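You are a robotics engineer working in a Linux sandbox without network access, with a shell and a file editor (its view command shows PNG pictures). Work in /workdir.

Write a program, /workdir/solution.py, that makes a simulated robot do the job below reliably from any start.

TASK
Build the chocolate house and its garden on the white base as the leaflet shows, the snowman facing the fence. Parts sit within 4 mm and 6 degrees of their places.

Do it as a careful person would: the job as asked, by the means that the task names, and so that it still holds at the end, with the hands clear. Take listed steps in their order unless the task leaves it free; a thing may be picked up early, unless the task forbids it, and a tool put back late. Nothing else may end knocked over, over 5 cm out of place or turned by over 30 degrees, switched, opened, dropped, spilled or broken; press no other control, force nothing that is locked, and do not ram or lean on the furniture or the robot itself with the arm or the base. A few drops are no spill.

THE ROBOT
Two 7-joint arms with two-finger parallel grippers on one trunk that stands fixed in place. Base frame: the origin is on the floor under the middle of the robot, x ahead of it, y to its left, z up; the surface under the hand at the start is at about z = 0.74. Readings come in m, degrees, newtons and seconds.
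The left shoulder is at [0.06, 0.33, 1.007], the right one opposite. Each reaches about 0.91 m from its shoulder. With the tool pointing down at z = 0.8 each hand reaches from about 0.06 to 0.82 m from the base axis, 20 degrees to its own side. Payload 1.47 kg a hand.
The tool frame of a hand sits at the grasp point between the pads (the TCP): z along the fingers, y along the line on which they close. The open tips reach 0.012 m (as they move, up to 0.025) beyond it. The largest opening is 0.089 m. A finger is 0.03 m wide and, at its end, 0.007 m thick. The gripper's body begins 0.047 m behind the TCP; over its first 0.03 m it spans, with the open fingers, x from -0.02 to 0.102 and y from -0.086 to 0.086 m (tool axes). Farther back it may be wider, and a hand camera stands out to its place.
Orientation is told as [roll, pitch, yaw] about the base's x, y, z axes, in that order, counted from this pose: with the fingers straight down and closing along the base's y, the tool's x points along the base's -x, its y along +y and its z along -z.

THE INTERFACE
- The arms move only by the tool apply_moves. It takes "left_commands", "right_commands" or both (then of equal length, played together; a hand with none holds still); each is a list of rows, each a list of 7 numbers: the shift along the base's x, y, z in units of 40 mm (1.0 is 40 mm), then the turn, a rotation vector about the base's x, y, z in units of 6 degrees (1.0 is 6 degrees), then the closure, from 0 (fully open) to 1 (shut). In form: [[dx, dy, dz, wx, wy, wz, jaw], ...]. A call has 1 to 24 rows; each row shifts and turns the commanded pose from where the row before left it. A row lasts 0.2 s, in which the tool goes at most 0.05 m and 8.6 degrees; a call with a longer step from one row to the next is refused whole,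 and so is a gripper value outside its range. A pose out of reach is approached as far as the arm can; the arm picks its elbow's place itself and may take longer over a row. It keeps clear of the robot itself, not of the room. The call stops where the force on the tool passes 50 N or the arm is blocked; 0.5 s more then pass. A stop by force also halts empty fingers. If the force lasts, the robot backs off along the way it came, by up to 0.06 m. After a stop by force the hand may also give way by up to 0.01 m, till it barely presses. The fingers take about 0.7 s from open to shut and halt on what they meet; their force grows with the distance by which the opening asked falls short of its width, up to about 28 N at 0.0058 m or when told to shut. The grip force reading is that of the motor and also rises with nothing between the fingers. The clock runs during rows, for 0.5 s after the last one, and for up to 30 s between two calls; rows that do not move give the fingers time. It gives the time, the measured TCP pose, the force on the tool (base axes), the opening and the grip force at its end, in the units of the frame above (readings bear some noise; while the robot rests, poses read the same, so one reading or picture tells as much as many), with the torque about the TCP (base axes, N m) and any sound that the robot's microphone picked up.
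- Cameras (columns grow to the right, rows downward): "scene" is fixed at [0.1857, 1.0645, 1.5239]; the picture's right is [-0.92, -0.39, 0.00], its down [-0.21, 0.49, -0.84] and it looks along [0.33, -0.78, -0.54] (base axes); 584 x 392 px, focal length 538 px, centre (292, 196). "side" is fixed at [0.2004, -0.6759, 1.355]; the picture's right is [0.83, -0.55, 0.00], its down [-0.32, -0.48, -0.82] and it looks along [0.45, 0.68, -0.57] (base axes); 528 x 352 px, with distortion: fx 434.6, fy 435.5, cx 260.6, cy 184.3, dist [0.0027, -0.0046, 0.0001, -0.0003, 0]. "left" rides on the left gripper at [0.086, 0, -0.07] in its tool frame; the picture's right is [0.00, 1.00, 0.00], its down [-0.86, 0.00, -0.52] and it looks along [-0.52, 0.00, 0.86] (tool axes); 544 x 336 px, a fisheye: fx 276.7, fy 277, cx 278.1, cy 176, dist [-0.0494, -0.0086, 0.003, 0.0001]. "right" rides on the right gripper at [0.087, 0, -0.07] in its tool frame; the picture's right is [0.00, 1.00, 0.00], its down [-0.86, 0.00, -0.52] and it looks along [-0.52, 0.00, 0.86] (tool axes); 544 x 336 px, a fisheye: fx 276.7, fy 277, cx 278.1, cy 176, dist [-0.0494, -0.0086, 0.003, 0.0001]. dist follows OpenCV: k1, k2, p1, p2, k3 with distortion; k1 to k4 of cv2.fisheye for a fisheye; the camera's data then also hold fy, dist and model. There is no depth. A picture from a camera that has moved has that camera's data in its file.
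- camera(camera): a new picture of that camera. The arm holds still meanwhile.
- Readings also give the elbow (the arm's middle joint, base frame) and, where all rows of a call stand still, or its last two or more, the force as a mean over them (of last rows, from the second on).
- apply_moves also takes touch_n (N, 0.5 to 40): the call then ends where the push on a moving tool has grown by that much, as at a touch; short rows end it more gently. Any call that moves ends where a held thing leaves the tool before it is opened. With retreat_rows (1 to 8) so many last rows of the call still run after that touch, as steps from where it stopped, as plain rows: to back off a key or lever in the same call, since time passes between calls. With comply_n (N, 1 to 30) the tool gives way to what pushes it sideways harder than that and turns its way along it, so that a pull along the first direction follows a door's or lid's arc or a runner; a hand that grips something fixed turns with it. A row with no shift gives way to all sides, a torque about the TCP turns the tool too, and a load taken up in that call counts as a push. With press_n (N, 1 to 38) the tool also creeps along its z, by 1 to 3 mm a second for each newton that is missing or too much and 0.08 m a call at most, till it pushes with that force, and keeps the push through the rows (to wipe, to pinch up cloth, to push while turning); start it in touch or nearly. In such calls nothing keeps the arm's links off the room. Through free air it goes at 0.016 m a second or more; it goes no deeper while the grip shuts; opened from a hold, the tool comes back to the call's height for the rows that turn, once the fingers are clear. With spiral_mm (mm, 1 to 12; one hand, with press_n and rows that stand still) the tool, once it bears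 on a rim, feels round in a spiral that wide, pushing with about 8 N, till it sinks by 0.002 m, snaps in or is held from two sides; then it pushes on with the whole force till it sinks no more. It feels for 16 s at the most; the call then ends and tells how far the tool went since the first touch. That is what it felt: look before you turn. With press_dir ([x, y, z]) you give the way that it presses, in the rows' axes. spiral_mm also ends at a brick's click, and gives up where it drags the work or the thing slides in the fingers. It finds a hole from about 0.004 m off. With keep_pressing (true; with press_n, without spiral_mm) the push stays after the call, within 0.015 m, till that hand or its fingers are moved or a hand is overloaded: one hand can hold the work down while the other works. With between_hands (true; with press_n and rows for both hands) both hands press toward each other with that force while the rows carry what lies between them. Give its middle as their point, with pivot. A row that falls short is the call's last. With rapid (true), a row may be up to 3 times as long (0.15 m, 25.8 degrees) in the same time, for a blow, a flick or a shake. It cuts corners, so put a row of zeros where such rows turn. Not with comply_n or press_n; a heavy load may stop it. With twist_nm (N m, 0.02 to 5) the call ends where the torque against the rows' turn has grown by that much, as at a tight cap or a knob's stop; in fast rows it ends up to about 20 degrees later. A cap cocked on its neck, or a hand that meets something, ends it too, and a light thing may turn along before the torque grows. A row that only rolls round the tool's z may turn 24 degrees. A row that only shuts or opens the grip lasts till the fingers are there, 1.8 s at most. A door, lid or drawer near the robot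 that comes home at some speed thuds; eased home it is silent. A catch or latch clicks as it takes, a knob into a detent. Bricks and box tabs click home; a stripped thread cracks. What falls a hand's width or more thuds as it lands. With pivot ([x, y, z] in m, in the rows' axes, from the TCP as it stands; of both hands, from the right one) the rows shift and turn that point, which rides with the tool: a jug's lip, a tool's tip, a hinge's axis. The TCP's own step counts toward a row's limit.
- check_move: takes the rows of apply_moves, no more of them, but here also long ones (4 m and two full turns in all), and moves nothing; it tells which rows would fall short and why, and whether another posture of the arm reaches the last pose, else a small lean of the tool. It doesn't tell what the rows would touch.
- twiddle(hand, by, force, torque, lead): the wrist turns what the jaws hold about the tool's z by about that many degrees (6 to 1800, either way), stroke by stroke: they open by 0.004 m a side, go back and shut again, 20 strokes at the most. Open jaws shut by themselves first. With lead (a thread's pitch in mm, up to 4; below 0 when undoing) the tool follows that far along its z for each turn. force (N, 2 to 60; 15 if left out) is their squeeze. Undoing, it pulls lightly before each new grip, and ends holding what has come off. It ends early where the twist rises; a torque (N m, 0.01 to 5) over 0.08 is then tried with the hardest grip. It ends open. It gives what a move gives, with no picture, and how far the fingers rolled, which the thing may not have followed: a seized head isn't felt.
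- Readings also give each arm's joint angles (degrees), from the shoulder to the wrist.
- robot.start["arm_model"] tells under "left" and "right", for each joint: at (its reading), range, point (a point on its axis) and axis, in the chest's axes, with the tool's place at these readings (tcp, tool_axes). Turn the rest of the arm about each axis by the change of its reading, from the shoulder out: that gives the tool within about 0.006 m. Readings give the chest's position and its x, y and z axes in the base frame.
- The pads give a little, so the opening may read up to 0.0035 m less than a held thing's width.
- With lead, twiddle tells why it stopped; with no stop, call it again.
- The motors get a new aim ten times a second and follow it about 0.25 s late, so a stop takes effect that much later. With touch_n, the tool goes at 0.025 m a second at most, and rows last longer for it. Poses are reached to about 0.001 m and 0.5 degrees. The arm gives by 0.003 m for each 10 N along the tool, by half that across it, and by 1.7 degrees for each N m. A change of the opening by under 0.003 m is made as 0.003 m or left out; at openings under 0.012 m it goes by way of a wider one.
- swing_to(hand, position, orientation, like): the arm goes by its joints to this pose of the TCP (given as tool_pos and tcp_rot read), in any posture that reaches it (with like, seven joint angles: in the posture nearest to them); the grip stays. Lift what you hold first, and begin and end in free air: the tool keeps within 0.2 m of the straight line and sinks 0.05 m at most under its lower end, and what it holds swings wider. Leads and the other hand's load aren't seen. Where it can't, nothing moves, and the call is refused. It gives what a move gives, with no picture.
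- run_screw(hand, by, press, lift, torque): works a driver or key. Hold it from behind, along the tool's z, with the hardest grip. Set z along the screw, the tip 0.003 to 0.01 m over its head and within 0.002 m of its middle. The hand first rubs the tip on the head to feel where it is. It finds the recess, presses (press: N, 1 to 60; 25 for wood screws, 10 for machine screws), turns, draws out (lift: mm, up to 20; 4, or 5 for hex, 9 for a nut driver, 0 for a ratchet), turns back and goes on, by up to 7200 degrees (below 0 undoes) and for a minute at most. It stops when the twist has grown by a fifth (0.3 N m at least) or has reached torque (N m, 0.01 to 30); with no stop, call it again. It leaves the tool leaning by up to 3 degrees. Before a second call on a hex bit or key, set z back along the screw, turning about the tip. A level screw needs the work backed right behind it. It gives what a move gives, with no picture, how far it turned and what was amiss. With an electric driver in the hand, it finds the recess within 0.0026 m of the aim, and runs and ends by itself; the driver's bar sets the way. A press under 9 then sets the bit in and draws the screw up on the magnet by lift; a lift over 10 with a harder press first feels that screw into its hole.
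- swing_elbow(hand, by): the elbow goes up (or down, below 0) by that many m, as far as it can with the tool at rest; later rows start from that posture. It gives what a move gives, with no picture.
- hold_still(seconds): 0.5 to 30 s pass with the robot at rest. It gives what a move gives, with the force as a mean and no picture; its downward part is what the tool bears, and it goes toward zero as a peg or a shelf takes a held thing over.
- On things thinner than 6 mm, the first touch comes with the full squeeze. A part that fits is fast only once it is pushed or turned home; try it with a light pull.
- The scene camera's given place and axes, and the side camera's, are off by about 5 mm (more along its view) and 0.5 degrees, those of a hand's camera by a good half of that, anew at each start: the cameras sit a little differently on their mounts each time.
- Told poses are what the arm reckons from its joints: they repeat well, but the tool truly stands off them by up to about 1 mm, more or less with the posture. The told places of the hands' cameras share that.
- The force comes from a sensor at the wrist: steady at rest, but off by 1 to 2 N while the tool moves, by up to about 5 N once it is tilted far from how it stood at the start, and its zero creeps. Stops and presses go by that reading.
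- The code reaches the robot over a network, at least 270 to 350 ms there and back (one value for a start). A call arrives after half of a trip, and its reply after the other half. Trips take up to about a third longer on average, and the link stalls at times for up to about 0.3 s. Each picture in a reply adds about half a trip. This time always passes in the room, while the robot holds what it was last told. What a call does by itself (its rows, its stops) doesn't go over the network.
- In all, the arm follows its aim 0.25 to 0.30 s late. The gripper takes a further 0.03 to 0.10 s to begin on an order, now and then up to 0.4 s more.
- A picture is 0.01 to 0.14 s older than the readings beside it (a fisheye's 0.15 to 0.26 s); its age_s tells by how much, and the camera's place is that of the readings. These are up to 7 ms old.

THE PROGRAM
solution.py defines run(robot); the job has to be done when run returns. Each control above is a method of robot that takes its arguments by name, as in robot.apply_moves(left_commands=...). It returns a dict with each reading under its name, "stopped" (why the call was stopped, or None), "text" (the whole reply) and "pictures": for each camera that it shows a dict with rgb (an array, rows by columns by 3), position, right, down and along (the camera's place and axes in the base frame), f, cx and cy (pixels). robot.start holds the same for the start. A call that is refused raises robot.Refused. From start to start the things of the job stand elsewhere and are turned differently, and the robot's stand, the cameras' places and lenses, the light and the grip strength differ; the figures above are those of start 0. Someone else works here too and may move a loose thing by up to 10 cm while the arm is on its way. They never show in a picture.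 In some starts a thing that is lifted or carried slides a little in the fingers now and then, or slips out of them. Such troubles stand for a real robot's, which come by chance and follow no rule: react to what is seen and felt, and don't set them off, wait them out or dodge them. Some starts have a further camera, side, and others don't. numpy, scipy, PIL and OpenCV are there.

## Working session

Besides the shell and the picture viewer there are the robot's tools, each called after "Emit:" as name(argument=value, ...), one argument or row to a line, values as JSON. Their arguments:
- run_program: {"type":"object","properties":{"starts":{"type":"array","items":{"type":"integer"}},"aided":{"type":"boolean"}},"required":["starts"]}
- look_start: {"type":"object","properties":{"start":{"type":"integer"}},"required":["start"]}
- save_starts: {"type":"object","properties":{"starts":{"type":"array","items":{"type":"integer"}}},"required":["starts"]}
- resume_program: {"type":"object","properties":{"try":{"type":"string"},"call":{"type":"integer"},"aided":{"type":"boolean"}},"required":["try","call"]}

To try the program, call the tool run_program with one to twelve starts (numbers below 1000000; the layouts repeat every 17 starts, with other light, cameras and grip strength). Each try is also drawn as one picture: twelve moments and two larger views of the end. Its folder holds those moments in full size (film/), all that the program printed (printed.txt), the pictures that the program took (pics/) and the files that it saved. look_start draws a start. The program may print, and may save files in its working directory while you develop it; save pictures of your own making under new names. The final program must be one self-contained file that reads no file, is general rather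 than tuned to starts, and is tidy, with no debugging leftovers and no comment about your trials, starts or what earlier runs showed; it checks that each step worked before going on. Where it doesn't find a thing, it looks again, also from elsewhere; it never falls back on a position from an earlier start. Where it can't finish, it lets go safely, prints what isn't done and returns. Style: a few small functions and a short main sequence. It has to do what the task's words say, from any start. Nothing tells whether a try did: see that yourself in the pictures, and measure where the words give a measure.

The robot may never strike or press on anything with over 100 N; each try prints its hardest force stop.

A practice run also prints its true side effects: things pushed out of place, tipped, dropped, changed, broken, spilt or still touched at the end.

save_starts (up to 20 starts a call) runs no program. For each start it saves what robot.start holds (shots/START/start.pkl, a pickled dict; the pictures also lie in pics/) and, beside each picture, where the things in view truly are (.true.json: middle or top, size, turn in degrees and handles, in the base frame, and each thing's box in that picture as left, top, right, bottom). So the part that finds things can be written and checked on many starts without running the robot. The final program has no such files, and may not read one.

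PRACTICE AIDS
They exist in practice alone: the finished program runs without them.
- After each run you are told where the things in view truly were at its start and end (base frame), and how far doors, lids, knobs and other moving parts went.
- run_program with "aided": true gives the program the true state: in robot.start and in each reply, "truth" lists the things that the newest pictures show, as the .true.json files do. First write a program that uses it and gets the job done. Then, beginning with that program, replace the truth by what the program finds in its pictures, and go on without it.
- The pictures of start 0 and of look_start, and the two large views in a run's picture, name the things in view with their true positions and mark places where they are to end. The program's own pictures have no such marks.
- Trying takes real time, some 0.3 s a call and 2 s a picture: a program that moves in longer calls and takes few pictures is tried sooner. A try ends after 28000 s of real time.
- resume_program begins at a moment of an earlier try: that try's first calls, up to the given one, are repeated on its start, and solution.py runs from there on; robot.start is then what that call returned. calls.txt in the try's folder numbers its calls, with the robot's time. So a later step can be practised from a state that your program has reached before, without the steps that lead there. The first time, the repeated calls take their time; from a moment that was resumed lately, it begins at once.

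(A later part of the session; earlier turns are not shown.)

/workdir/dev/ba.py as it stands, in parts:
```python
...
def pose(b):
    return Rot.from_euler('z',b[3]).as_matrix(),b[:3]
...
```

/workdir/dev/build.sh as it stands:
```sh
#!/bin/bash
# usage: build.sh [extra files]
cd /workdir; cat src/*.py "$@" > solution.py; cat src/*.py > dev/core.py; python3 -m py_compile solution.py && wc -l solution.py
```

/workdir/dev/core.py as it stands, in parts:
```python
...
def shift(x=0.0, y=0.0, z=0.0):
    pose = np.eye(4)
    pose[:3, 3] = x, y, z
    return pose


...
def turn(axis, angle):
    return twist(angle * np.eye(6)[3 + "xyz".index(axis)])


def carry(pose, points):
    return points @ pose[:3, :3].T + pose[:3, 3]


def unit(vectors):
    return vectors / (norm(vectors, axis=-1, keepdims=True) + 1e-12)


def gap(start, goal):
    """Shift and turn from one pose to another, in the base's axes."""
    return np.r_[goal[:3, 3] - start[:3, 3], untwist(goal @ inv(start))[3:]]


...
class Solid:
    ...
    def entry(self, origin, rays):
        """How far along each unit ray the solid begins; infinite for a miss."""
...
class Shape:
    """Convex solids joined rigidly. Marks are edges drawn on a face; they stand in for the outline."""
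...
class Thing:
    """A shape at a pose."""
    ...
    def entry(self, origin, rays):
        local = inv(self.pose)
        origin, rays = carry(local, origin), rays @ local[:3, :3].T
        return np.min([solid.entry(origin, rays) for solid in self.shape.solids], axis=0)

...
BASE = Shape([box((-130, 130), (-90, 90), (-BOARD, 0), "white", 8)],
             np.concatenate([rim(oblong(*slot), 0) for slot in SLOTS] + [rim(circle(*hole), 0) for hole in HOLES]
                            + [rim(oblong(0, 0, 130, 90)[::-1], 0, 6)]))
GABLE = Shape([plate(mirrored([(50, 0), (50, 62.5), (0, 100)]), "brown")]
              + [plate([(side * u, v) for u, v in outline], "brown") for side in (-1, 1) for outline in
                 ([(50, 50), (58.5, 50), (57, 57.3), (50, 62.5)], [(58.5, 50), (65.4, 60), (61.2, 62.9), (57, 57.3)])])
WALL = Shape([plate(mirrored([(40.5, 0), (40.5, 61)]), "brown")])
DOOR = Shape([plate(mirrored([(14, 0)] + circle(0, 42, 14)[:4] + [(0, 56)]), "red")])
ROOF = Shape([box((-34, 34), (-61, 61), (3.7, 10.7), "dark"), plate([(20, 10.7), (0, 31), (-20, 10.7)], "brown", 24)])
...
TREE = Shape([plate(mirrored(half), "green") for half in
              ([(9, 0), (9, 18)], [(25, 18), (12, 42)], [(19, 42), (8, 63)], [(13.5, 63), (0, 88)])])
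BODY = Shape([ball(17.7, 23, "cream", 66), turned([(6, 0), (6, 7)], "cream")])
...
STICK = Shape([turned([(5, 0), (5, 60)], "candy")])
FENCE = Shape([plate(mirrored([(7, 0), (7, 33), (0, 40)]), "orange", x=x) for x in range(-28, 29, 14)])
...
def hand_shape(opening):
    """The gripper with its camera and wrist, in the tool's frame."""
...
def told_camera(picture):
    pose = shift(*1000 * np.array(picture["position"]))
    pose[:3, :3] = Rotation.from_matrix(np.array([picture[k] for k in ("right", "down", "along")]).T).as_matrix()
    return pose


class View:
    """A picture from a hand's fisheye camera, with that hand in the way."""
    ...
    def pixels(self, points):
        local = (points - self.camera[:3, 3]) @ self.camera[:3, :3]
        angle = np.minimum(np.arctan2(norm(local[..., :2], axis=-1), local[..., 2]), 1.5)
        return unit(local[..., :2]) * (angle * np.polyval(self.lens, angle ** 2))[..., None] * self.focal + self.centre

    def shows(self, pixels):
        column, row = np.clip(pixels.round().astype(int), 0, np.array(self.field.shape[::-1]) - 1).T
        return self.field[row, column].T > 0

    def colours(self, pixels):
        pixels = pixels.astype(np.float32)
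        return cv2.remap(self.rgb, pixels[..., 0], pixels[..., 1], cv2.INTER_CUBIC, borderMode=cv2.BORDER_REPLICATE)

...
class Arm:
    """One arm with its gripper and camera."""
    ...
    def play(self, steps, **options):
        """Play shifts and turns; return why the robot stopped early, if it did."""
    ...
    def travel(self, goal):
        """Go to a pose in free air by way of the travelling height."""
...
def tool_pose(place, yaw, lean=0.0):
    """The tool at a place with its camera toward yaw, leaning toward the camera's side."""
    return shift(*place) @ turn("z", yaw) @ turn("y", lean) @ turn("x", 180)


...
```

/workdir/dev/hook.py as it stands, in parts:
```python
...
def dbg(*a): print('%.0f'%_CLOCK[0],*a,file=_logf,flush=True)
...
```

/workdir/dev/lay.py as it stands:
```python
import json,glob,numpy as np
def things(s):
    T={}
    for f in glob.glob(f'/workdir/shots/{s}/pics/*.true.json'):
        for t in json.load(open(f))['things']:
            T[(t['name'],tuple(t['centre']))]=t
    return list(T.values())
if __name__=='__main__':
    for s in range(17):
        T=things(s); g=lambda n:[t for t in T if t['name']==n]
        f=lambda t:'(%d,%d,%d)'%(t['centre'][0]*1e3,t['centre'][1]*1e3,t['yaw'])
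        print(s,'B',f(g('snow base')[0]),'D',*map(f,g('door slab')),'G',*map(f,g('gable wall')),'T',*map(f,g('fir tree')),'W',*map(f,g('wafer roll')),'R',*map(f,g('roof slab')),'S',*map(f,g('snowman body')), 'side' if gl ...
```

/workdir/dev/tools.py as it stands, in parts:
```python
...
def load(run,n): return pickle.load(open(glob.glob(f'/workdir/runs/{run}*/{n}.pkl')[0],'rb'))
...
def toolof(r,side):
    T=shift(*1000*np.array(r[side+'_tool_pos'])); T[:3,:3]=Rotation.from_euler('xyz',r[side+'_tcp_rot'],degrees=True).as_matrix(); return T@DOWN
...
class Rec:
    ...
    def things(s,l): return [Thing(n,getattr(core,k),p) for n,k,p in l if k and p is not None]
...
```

View /workdir/v/m1.png

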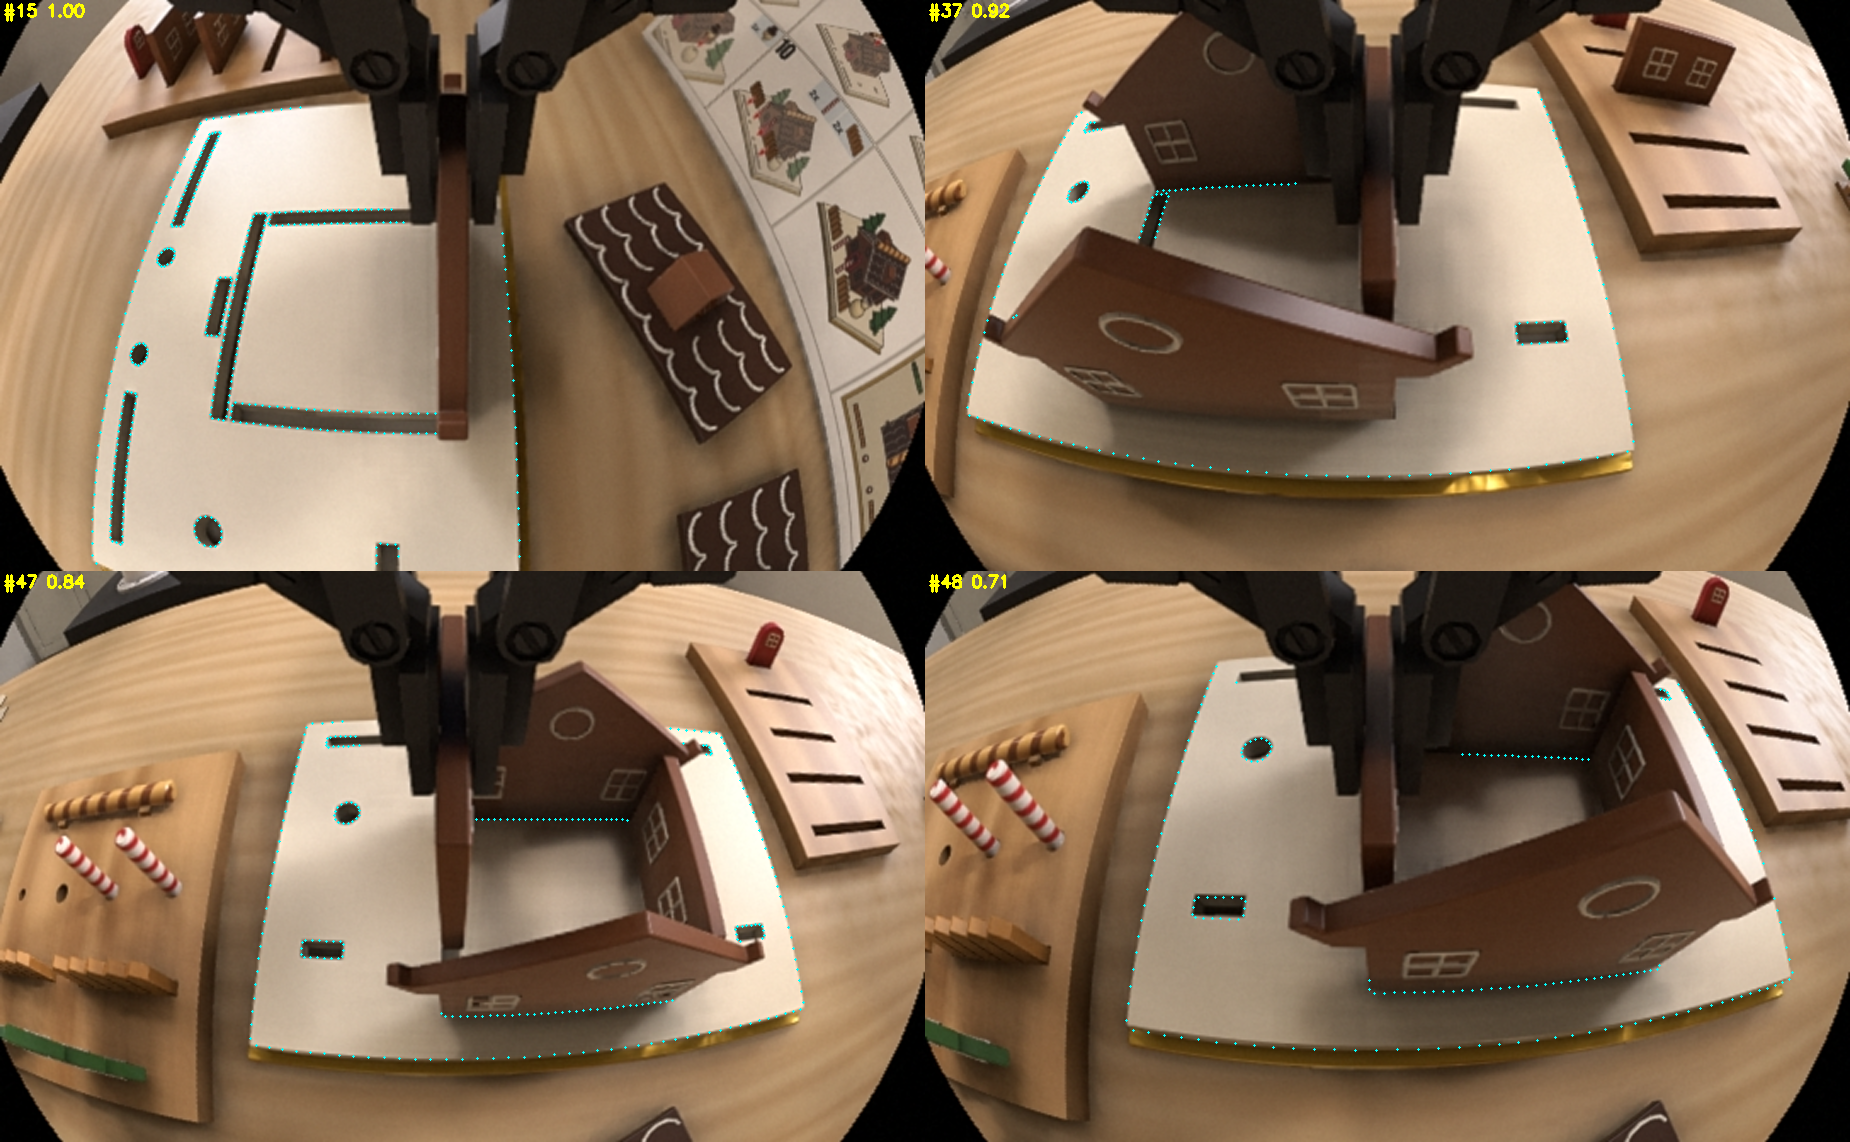

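View /workdir/v/m2.png

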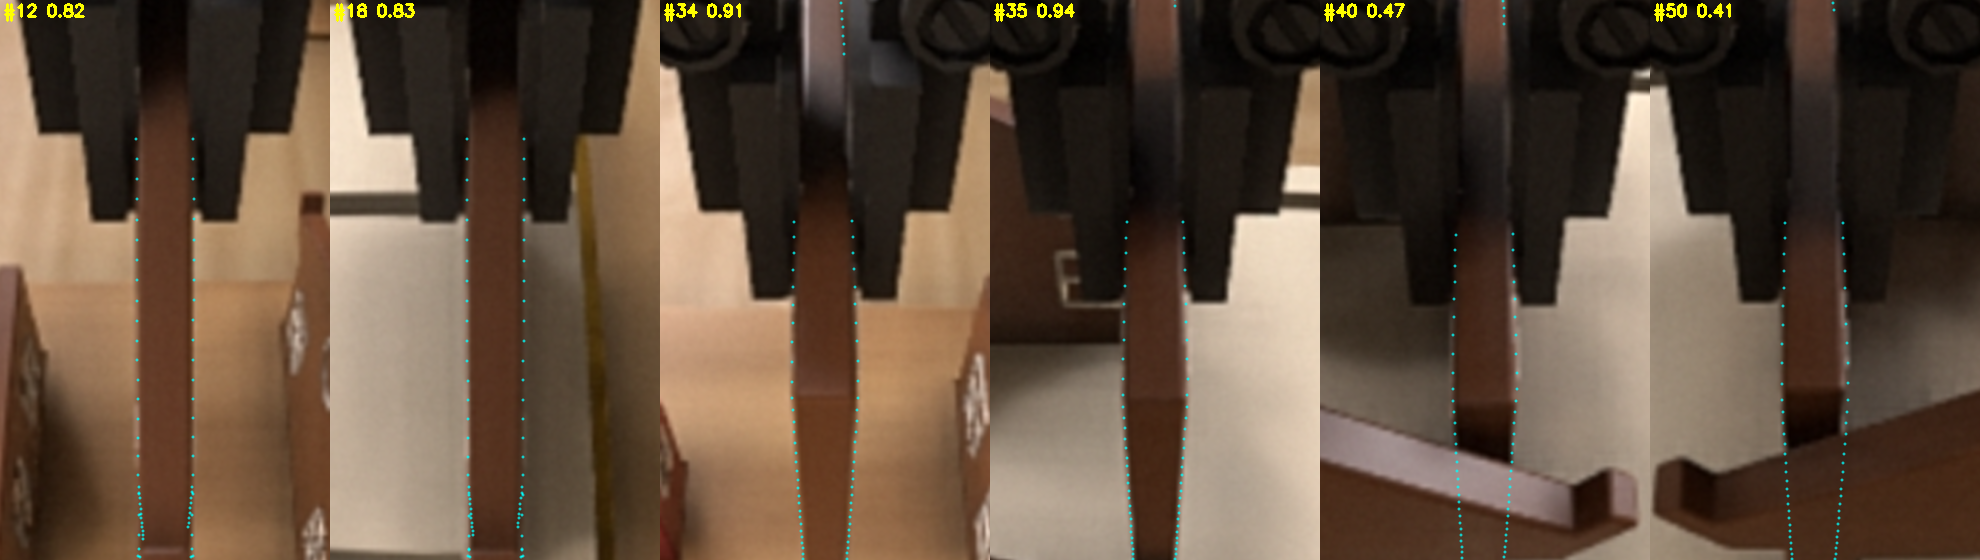

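```bash
cd /workdir; cat > dev/x2.py <<'E'

def experiment(robot):
    L=Arm(robot,'left'); L.travel(tool_pose((560,150,900),-90)); L.travel(tool_pose((560,150,880),-90))
    def seq(name,steps,**k):
        p0=L.pose; out=[]; tot=np.zeros(6)
        for s in steps:
            s=np.atleast_2d(s); L.play(list(s)+[np.zeros(6)]*2,**k); tot+=s.sum(0); out.append(gap(p0,L.pose)-tot)
        dbg(name); dbg('\n'+'\n'.join(' '.join('%5.2f'%v for v in r) for r in np.array(out).T))
    E=np.eye(6)
    seq('zero',[0*E[0]]*3)
    for n,i,a in (('x',0,.2),('y',1,.2),('z',2,.2),('roll',3,.1),('pitch',4,.1),('yaw',5,.1)):
        seq(n,[a*E[i]]*7+[-a*E[i]]*9+[a*E[i]]*2)
    seq('down3',[-3*E[2]]*8+[24*E[2]]+[-3*E[2]]*8+[24*E[2]])
    seq('down3 touch',[-3*E[2]]*8+[24*E[2]]+[-3*E[2]]*8+[24*E[2]],touch_n=10)
    seq('updown',[[10*E[2],-10*E[2]]]*6)
    seq('updown+y',[[10*E[2]+.3*E[1],-10*E[2]]]*5+[[10*E[2]-.3*E[1],-10*E[2]]]*5)
    seq('wiggle',[[E[5],-E[5]]]*2+[[-E[5],E[5]]]*2+[[E[3],-E[3]]]*2+[[-E[3],E[3]]]*2+[[3*E[0],-3*E[0]]]*2+[[-3*E[0],3*E[0]]]*2+[[3*E[1],-3*E[1]]]*2+[[-3*E[1],3*E[1]]]*2)
E
dev/build.sh dev/hook.py dev/x2.py
```

```text
602 solution.py
```

Emit:
run_program(
  starts=[0],
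)

```text
start 0: the program ran to its end; ended at 289 s after 184 calls; force stops 0; side effects: none; picture: runs/010_start0/film.png
truly, at the start (base frame, m): snow base middle [0.586, 0.114, 0.748], turned -95.0 degrees; gable wall middle [0.588, 0.344, 0.796], turned -91.0 degrees; gable wall middle [0.546, 0.345, 0.796], turned -91.0 degrees; side wall middle [0.504, 0.345, 0.776], turned -91.0 degrees; side wall middle [0.462, 0.346, 0.776], turned -91.0 degrees; door slab middle [0.42, 0.346, 0.774], turned -91.0 degrees; fir tree middle [0.686, -0.099, 0.79], turned -90.0 degrees; fir tree middle [0.687, -0.193, 0.79], turned -90.0 degrees; fence panel middle [0.642, -0.1, 0.766], turned -90.0 degrees; fence panel middle [0.643, -0.194, 0.766], turned -90.0 degrees; roof slab middle [0.767, -0.052, 0.755], turned 180.0 degrees; candy stick middle [0.59, -0.075, 0.776], turned -90.0 degrees; roof slab middle [0.763, 0.105, 0.755], turned -161.0 degrees; candy stick middle [0.59, -0.121, 0.776], turned -90.0 degrees; wafer roll middle [0.532, -0.147, 0.762], turned 0.0 degrees; snowman body middle [0.758, -0.299, 0.759], turned 118.0 degrees
truly, at the end (base frame, m): snow base middle [0.586, 0.114, 0.748], turned -95.0 degrees; gable wall middle [0.588, 0.344, 0.796], turned -91.0 degrees; gable wall middle [0.546, 0.345, 0.796], turned -91.0 degrees; side wall middle [0.504, 0.345, 0.776], turned -91.0 degrees; side wall middle [0.462, 0.346, 0.776], turned -91.0 degrees; door slab middle [0.42, 0.346, 0.774], turned -91.0 degrees; fir tree middle [0.686, -0.099, 0.79], turned -90.0 degrees; fir tree middle [0.687, -0.193, 0.79], turned -90.0 degrees; fence panel middle [0.642, -0.1, 0.766], turned -90.0 degrees; fence panel middle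 [0.643, -0.194, 0.766], turned -90.0 degrees; roof slab middle [0.767, -0.052, 0.755], turned 180.0 degrees; candy stick middle [0.59, -0.075, 0.776], turned -90.0 degrees; roof slab middle [0.763, 0.105, 0.755], turned -161.0 degrees; candy stick middle [0.59, -0.121, 0.776], turned -90.0 degrees; wafer roll middle [0.532, -0.147, 0.762], turned 0.0 degrees; snowman body middle [0.758, -0.299, 0.759], turned 118.0 degrees
calls 184 pics 0 sim 288 real 311
```

```bash
cd /workdir; grep -v "call " runs/010_start0/log.txt | grep -v '^[0-9]* $'
```

```text
14 zero
 0.00  0.00  0.00
 0.10  0.10  0.10
 0.10  0.10  0.10
 0.00  0.00  0.00
 0.00  0.00  0.00
-0.00 -0.00 -0.00
42 x
-0.20  0.50  0.30  0.10 -0.10 -0.30  0.30  0.40  0.60  0.00  0.20  0.40  0.60  0.80  1.00  0.30  0.10 -0.10
 0.00  0.10  0.20  0.10  0.20  0.10  0.40  0.40  0.40 -0.20 -0.10 -0.20 -0.20 -0.20 -0.10 -0.40 -0.40 -0.40
 0.00  0.30  0.30  0.30  0.30  0.30  0.40  0.40  0.40  0.80  0.70  0.80  0.80  0.70  0.70  0.40  0.40  0.40
 0.00  0.00  0.00  0.00  0.00  0.00  0.00  0.00  0.00  0.00  0.00  0.00  0.00  0.00  0.00  0.00  0.00  0.00
 0.00  0.00  0.00  0.00  0.00  0.00  0.00  0.00  0.00  0.00  0.00  0.00  0.00  0.00  0.00  0.00  0.00  0.00
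-0.00 -0.00 -0.00 -0.00 -0.00 -0.00 -0.00 -0.00 -0.00 -0.00 -0.00 -0.00 -0.00 -0.00 -0.00 -0.00 -0.00 -0.00
69 y
 0.00  0.00  0.70  0.70  0.60  0.60  0.60  0.60  0.70  0.70  0.60  0.70  0.30  0.30  0.20  0.20  0.30  0.20
-0.20 -0.40  0.90  0.70  0.50  0.30  0.10  0.30  0.50  0.70  0.90  1.10  0.40  0.60  0.80  1.00  0.80  0.60
 0.00  0.00  0.10  0.10  0.10  0.10  0.10  0.10  0.10  0.10  0.10  0.10  0.10  0.10  0.10  0.10  0.10  0.10
 0.00  0.00  0.00  0.00  0.00  0.00  0.00  0.00  0.00  0.00  0.00  0.00  0.00  0.00  0.00  0.00  0.00  0.00
 0.00  0.00  0.00  0.00  0.00  0.00  0.00  0.00  0.00  0.00  0.00  0.00  0.00  0.00  0.00  0.00  0.00  0.00
-0.00 -0.00 -0.00 -0.00 -0.00 -0.00 -0.00 -0.00 -0.00 -0.00 -0.00 -0.00 -0.00 -0.00 -0.00 -0.00 -0.00 -0.00
96 z
 0.00  0.10  0.10  0.00  0.10  0.10  0.10  0.00  0.10  0.00  0.10  0.00  0.20  0.30  0.30  0.30  0.30  0.30
 0.00  0.00  0.00  0.00  0.00  0.00  0.00  0.00  0.00  0.00  0.00  0.00 -0.10 -0.10 -0.10 -0.10 -0.10 -0.10
-0.20 -0.40  0.50  0.20  0.00 -0.20 -0.40 -0.20  0.00  0.20  0.40  0.60 -0.40 -0.10  0.10  0.30  0.10 -0.10
 0.00  0.00  0.00  0.00  0.00  0.00  0.00  0.00  0.00  0.00  0.00  0.00  0.00  0.00  0.00  0.00  0.00  0.00
 0.00  0.00  0.00  0.00  0.00  0.00  0.00  0.00  0.00  0.00  0.00  0.00  0.00  0.00  0.00  0.00  0.00  0.00
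-0.00 -0.00 -0.00 -0.00 -0.00 -0.00 -0.00 -0.00 -0.00 -0.00 -0.00 -0.00 -0.00 -0.00 -0.00 -0.00 -0.00 -0.00
123 roll
 0.00  0.00 -0.10 -0.10 -0.10 -0.10 -0.10 -0.10 -0.10 -0.10 -0.10 -0.10 -0.10  0.00  0.00  0.00  0.00  0.00
 0.00  0.00 -0.10 -0.10 -0.10 -0.10 -0.10 -0.10 -0.10 -0.10 -0.10 -0.10 -0.10  0.00  0.00  0.00  0.00  0.00
 0.00  0.00  0.00  0.00  0.00  0.00  0.00  0.00  0.00  0.00  0.00  0.00  0.00  0.00  0.00  0.00  0.00  0.00
-0.10 -0.20  0.40  0.30  0.20  0.10 -0.00  0.10  0.20  0.30  0.40  0.50  0.60 -0.00  0.10  0.20  0.10 -0.00
 0.00  0.00 -0.30 -0.30 -0.30 -0.30 -0.30 -0.30 -0.30 -0.30 -0.30 -0.30 -0.30  0.00  0.00  0.00  0.00  0.00
-0.00 -0.00 -0.00 -0.00 -0.00 -0.00 -0.00 -0.00 -0.00 -0.00 -0.00 -0.00 -0.00 -0.00 -0.00 -0.00 -0.00 -0.00
150 pitch
 0.00  0.00  0.00  0.00  0.20  0.10  0.10  0.10  0.10  0.10  0.00  0.00  0.00  0.00  0.00 -0.10 -0.10  0.00
 0.00  0.00  0.00  0.00  0.00  0.00  0.00  0.00  0.00  0.00  0.00  0.00  0.00  0.10  0.10  0.10  0.10  0.10
 0.00  0.00  0.00  0.00  0.00  0.00  0.00  0.00  0.00  0.00  0.10  0.10  0.10  0.10  0.10  0.00  0.10  0.10
 0.00  0.00  0.00  0.00  0.30  0.30  0.30  0.30  0.30  0.30  0.50  0.50  0.50  0.00  0.00  0.20  0.20  0.00
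-0.10 -0.20 -0.30 -0.40  0.10 -0.00 -0.10 -0.00  0.10  0.20 -0.10 -0.00  0.10 -0.00  0.10 -0.30 -0.40 -0.00
-0.00 -0.00 -0.00 -0.00  0.00  0.00  0.00  0.00  0.00  0.00  0.00  0.00  0.00 -0.00 -0.00 -0.00 -0.00 -0.00
178 yaw
 0.00  0.00  0.00  0.00  0.00  0.00  0.00  0.00  0.00  0.00  0.00  0.00  0.00  0.00  0.00  0.00  0.00  0.00
 0.00  0.00  0.00  0.00  0.00  0.00  0.00  0.00  0.00  0.00  0.00  0.00  0.00  0.00  0.00  0.00  0.00  0.00
 0.00  0.00  0.00  0.00  0.00  0.00  0.00  0.00  0.00  0.00  0.00  0.00  0.00  0.00  0.00  0.00  0.00  0.00
 0.00  0.00  0.00  0.00  0.00  0.00  0.00  0.00  0.00  0.00  0.00  0.00  0.00  0.00  0.00  0.00  0.00  0.00
 0.00  0.00  0.00  0.00 -0.00 -0.00 -0.00 -0.00 -0.00 -0.00 -0.00  0.00  0.00  0.00  0.00  0.00  0.00  0.00
-0.10 -0.20 -0.30 -0.40 -0.00 -0.10 -0.20 -0.10 -0.00  0.10  0.20 -0.20 -0.10 -0.00  0.10  0.20  0.10 -0.00
205 down3
-0.10  0.00  0.10  0.40  0.20  0.10  0.20  0.20 -0.10 -0.10  0.00 -0.20  0.10  0.00 -0.10 -0.20  0.10 -0.60
 0.20  0.00  0.10 -0.10 -0.10 -0.10  0.20  0.00  0.30  0.10  0.20  0.10  0.20  0.20  0.20  0.30  0.10 -0.40
 0.00  0.00  0.00  0.00  0.10  0.20  0.40  0.10 -0.20 -0.40 -0.40 -0.20 -0.10  0.00 -0.20  0.20  0.00 -0.40
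 0.00  0.00  0.00  0.00  0.00  0.00  0.00  0.00  0.00  0.00  0.00  0.00  0.00  0.00  0.00  0.00  0.00  0.00
 0.00  0.00  0.00  0.00  0.00  0.00  0.00  0.00  0.00  0.00  0.00  0.00  0.00  0.00  0.00  0.00  0.00  0.00
-0.00 -0.00 -0.00 -0.00 -0.00 -0.00 -0.00 -0.00 -0.00 -0.00 -0.00 -0.00 -0.00 -0.00 -0.00 -0.00 -0.00 -0.00
234 down3 touch
 0.10  0.30  0.40  0.10  0.30  0.50  0.30  0.40  0.70  0.50  0.70  0.70  0.40  0.50  0.50  0.60  0.40  0.70
-0.10 -0.30 -0.20  0.70  0.60  0.60  0.50  0.40  0.10  0.20 -0.20 -0.10 -0.10 -0.10 -0.30  0.00 -0.20  0.20
 0.00 -0.10 -0.10  0.00  0.20  0.00  0.20  0.30  0.80  0.60  0.40  0.80  0.80  0.60  0.40  0.30  0.40  0.20
 0.00  0.00  0.00  0.00  0.00  0.00  0.00  0.00  0.00  0.00  0.00  0.00  0.00  0.00  0.00  0.00  0.00  0.00
 0.00  0.00  0.00  0.00  0.00  0.00  0.00  0.00  0.00  0.00  0.00  0.00  0.00  0.00  0.00  0.00  0.00  0.00
-0.00 -0.00 -0.00 -0.00 -0.00 -0.00 -0.00 -0.00 -0.00 -0.00 -0.00 -0.00 -0.00 -0.00 -0.00 -0.00 -0.00 -0.00
244 updown
 0.10  0.20 -0.20  0.10 -0.10 -0.20
-0.10 -0.10  0.10  0.00  0.00  0.10
 0.20  0.10  0.00  0.40 -0.10 -0.30
 0.00  0.00  0.00  0.00  0.00  0.00
 0.00  0.00  0.00  0.00  0.00  0.00
-0.00 -0.00 -0.00 -0.00 -0.00 -0.00
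261 updown+y
 0.00  0.00 -0.10  0.20  0.20  0.00  0.40 -0.30  0.10  0.50
-0.40 -0.00 -0.10 -0.40  0.20  0.00 -0.30 -0.70 -0.50 -0.50
 0.00  0.50  0.70  0.40  0.80  0.50  0.20  0.40  0.40  0.10
 0.00  0.00  0.00  0.00  0.00  0.00  0.00  0.00  0.00  0.00
 0.00  0.00  0.00  0.00  0.00  0.00  0.00  0.00  0.00  0.00
-0.00 -0.00 -0.00 -0.00 -0.00 -0.00 -0.00 -0.00 -0.00 -0.00
288 wiggle
-0.10 -0.10 -0.10 -0.10 -0.50 -0.30 -0.30 -0.20 -0.40 -0.10 -0.40 -0.10 -0.10 -0.10 -0.40 -0.40
 0.10  0.10  0.10  0.00  0.40  0.30  0.40  0.40  0.40  0.40  0.40  0.20  0.20  0.20  0.50  0.20
 0.10  0.10  0.10  0.20  0.20  0.50  0.40  0.30  0.10  0.20  0.00 -0.20  0.70  0.70  0.80  0.50
 0.00  0.00 -0.00 -0.00  0.30  0.10  0.10  0.10  0.10  0.10  0.10  0.10  0.10  0.10  0.10  0.10
 0.00  0.00 -0.00 -0.00 -0.40  0.10  0.10  0.10  0.10  0.10  0.10  0.10  0.10  0.10  0.10  0.10
-0.00 -0.00 -0.20 -0.10 -0.20 -0.20 -0.20 -0.20 -0.20 -0.20 -0.20 -0.20 -0.20 -0.20 -0.20 -0.20
```

```bash
cd /workdir; cat > dev/t_col.py <<'E'
import sys; sys.path.insert(0,'dev')
from tools import *
from lay import things
SH={'snow base':(BASE,756),'gable wall':(GABLE,746),'side wall':(WALL,746),'door slab':(DOOR,746),'fir tree':(TREE,746),'fence panel':(FENCE,746),'roof slab':(ROOF,740),'candy stick':(STICK,746),'snowman body':(BODY,740)}
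def truth_things(s):
    out=[]
    for t in things(s):
        p=shift(t['centre'][0]*1e3,t['centre'][1]*1e3)
        if t['name'] in SH: out.append(Thing(t['name'],SH[t['name']][0],p@shift(0,0,SH[t['name']][1])@turn('z',t['yaw'])))
    return out
def start_views(s):
    st=pickle.load(open(f'/workdir/shots/{s}/start.pkl','rb'))
    return [View(st['pictures'][k],told_camera(st['pictures'][k]),Thing('hand',hand_shape(89),toolof(st,k))) for k in ('left','right')]
def tone(c):
    l=np.log(np.maximum(c,0)+8); return np.stack([l.mean(-1),l[...,0]-l[...,1],l[...,2]-l[...,1]],-1)
if __name__=='__main__':
  acc={}
  for s in range(17):
    T=truth_things(s)
    for v in start_views(s):
        g=np.stack(np.meshgrid(np.arange(300,800,10.),np.arange(-450,450,10.),[740.]),-1).reshape(-1,1,3); px=v.pixels(g); ok=v.shows(px[:,0])
        tb=tone(v.colours(px))[ok,0]; wood=np.median(tb,0); acc.setdefault('all',[]).append(np.r_[wood,np.percentile(tb[:,0]-wood[0],[25,75])])
        eye=v.camera[:3,3]
        for t in T:
            for so in t.shape.solids:
                w=np.random.dirichlet(np.ones(len(so.corners))*(.5 if len(so.corners)<20 else .05),60); P=carry(t.pose,w@so.corners); r=unit(P-eye); d=Thing('',Shape([so]),t.pose).entry(eye,r)
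                px=v.pixels(P); ok=v.shows(px)&(P[:,2]>(758 if t.pose[2,3]==746 else 0))&(norm(px-v.centre,axis=1)<200)
                for o in T+[v.hand]: ok&=o.entry(eye,r)>d-.1
                if ok.sum()>15: acc.setdefault(t.name+so.colour,[]).append(np.median(tone(v.colours(px[ok][:,None]))[:,0],0)-wood)
  for k,a in acc.items(): print(k,len(a),np.median(a,0),np.percentile(a,3,0),np.percentile(a,97,0))
E
python3 dev/t_col.py
```

```text
all 34 [ 4.7   0.21 -0.33 -0.18  0.15] [ 4.54  0.15 -0.39 -0.27  0.09] [ 4.98  0.25 -0.27 -0.13  0.31]
snow basewhite 30 [ 0.47 -0.13  0.19] [ 0.39 -0.15  0.17] [ 0.78 -0.12  0.22]
gable wallbrown 157 [-0.75  0.26 -0.13] [-1.16  0.04 -0.24] [-0.12  0.34  0.01]
side wallbrown 35 [-0.59  0.21 -0.04] [-0.99  0.06 -0.14] [-0.34  0.27  0.08]
door slabred 17 [-0.31  0.59  0.2 ] [-0.53  0.17  0.06] [-0.12  0.76  0.25]
fir treegreen 131 [-0.6  -0.5  -0.32] [-0.88 -0.6  -0.4 ] [-0.22 -0.3  -0.14]
fence panelorange 234 [-0.43  0.23 -0.41] [-0.62  0.18 -0.48] [-0.24  0.25 -0.29]
roof slabdark 55 [-0.87  0.09  0.11] [-1.12 -0.01  0.04] [-0.53  0.17  0.17]
candy stickcandy 52 [0.05 0.13 0.16] [-0.26  0.08 -0.07] [0.3  0.16 0.21]
roof slabbrown 49 [-0.53  0.22 -0.02] [-0.94  0.17 -0.11] [-0.42  0.27  0.03]
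snowman bodycream 20 [ 0.36 -0.09  0.09] [-0.18 -0.11  0.04] [ 0.6  -0.07  0.11]
```

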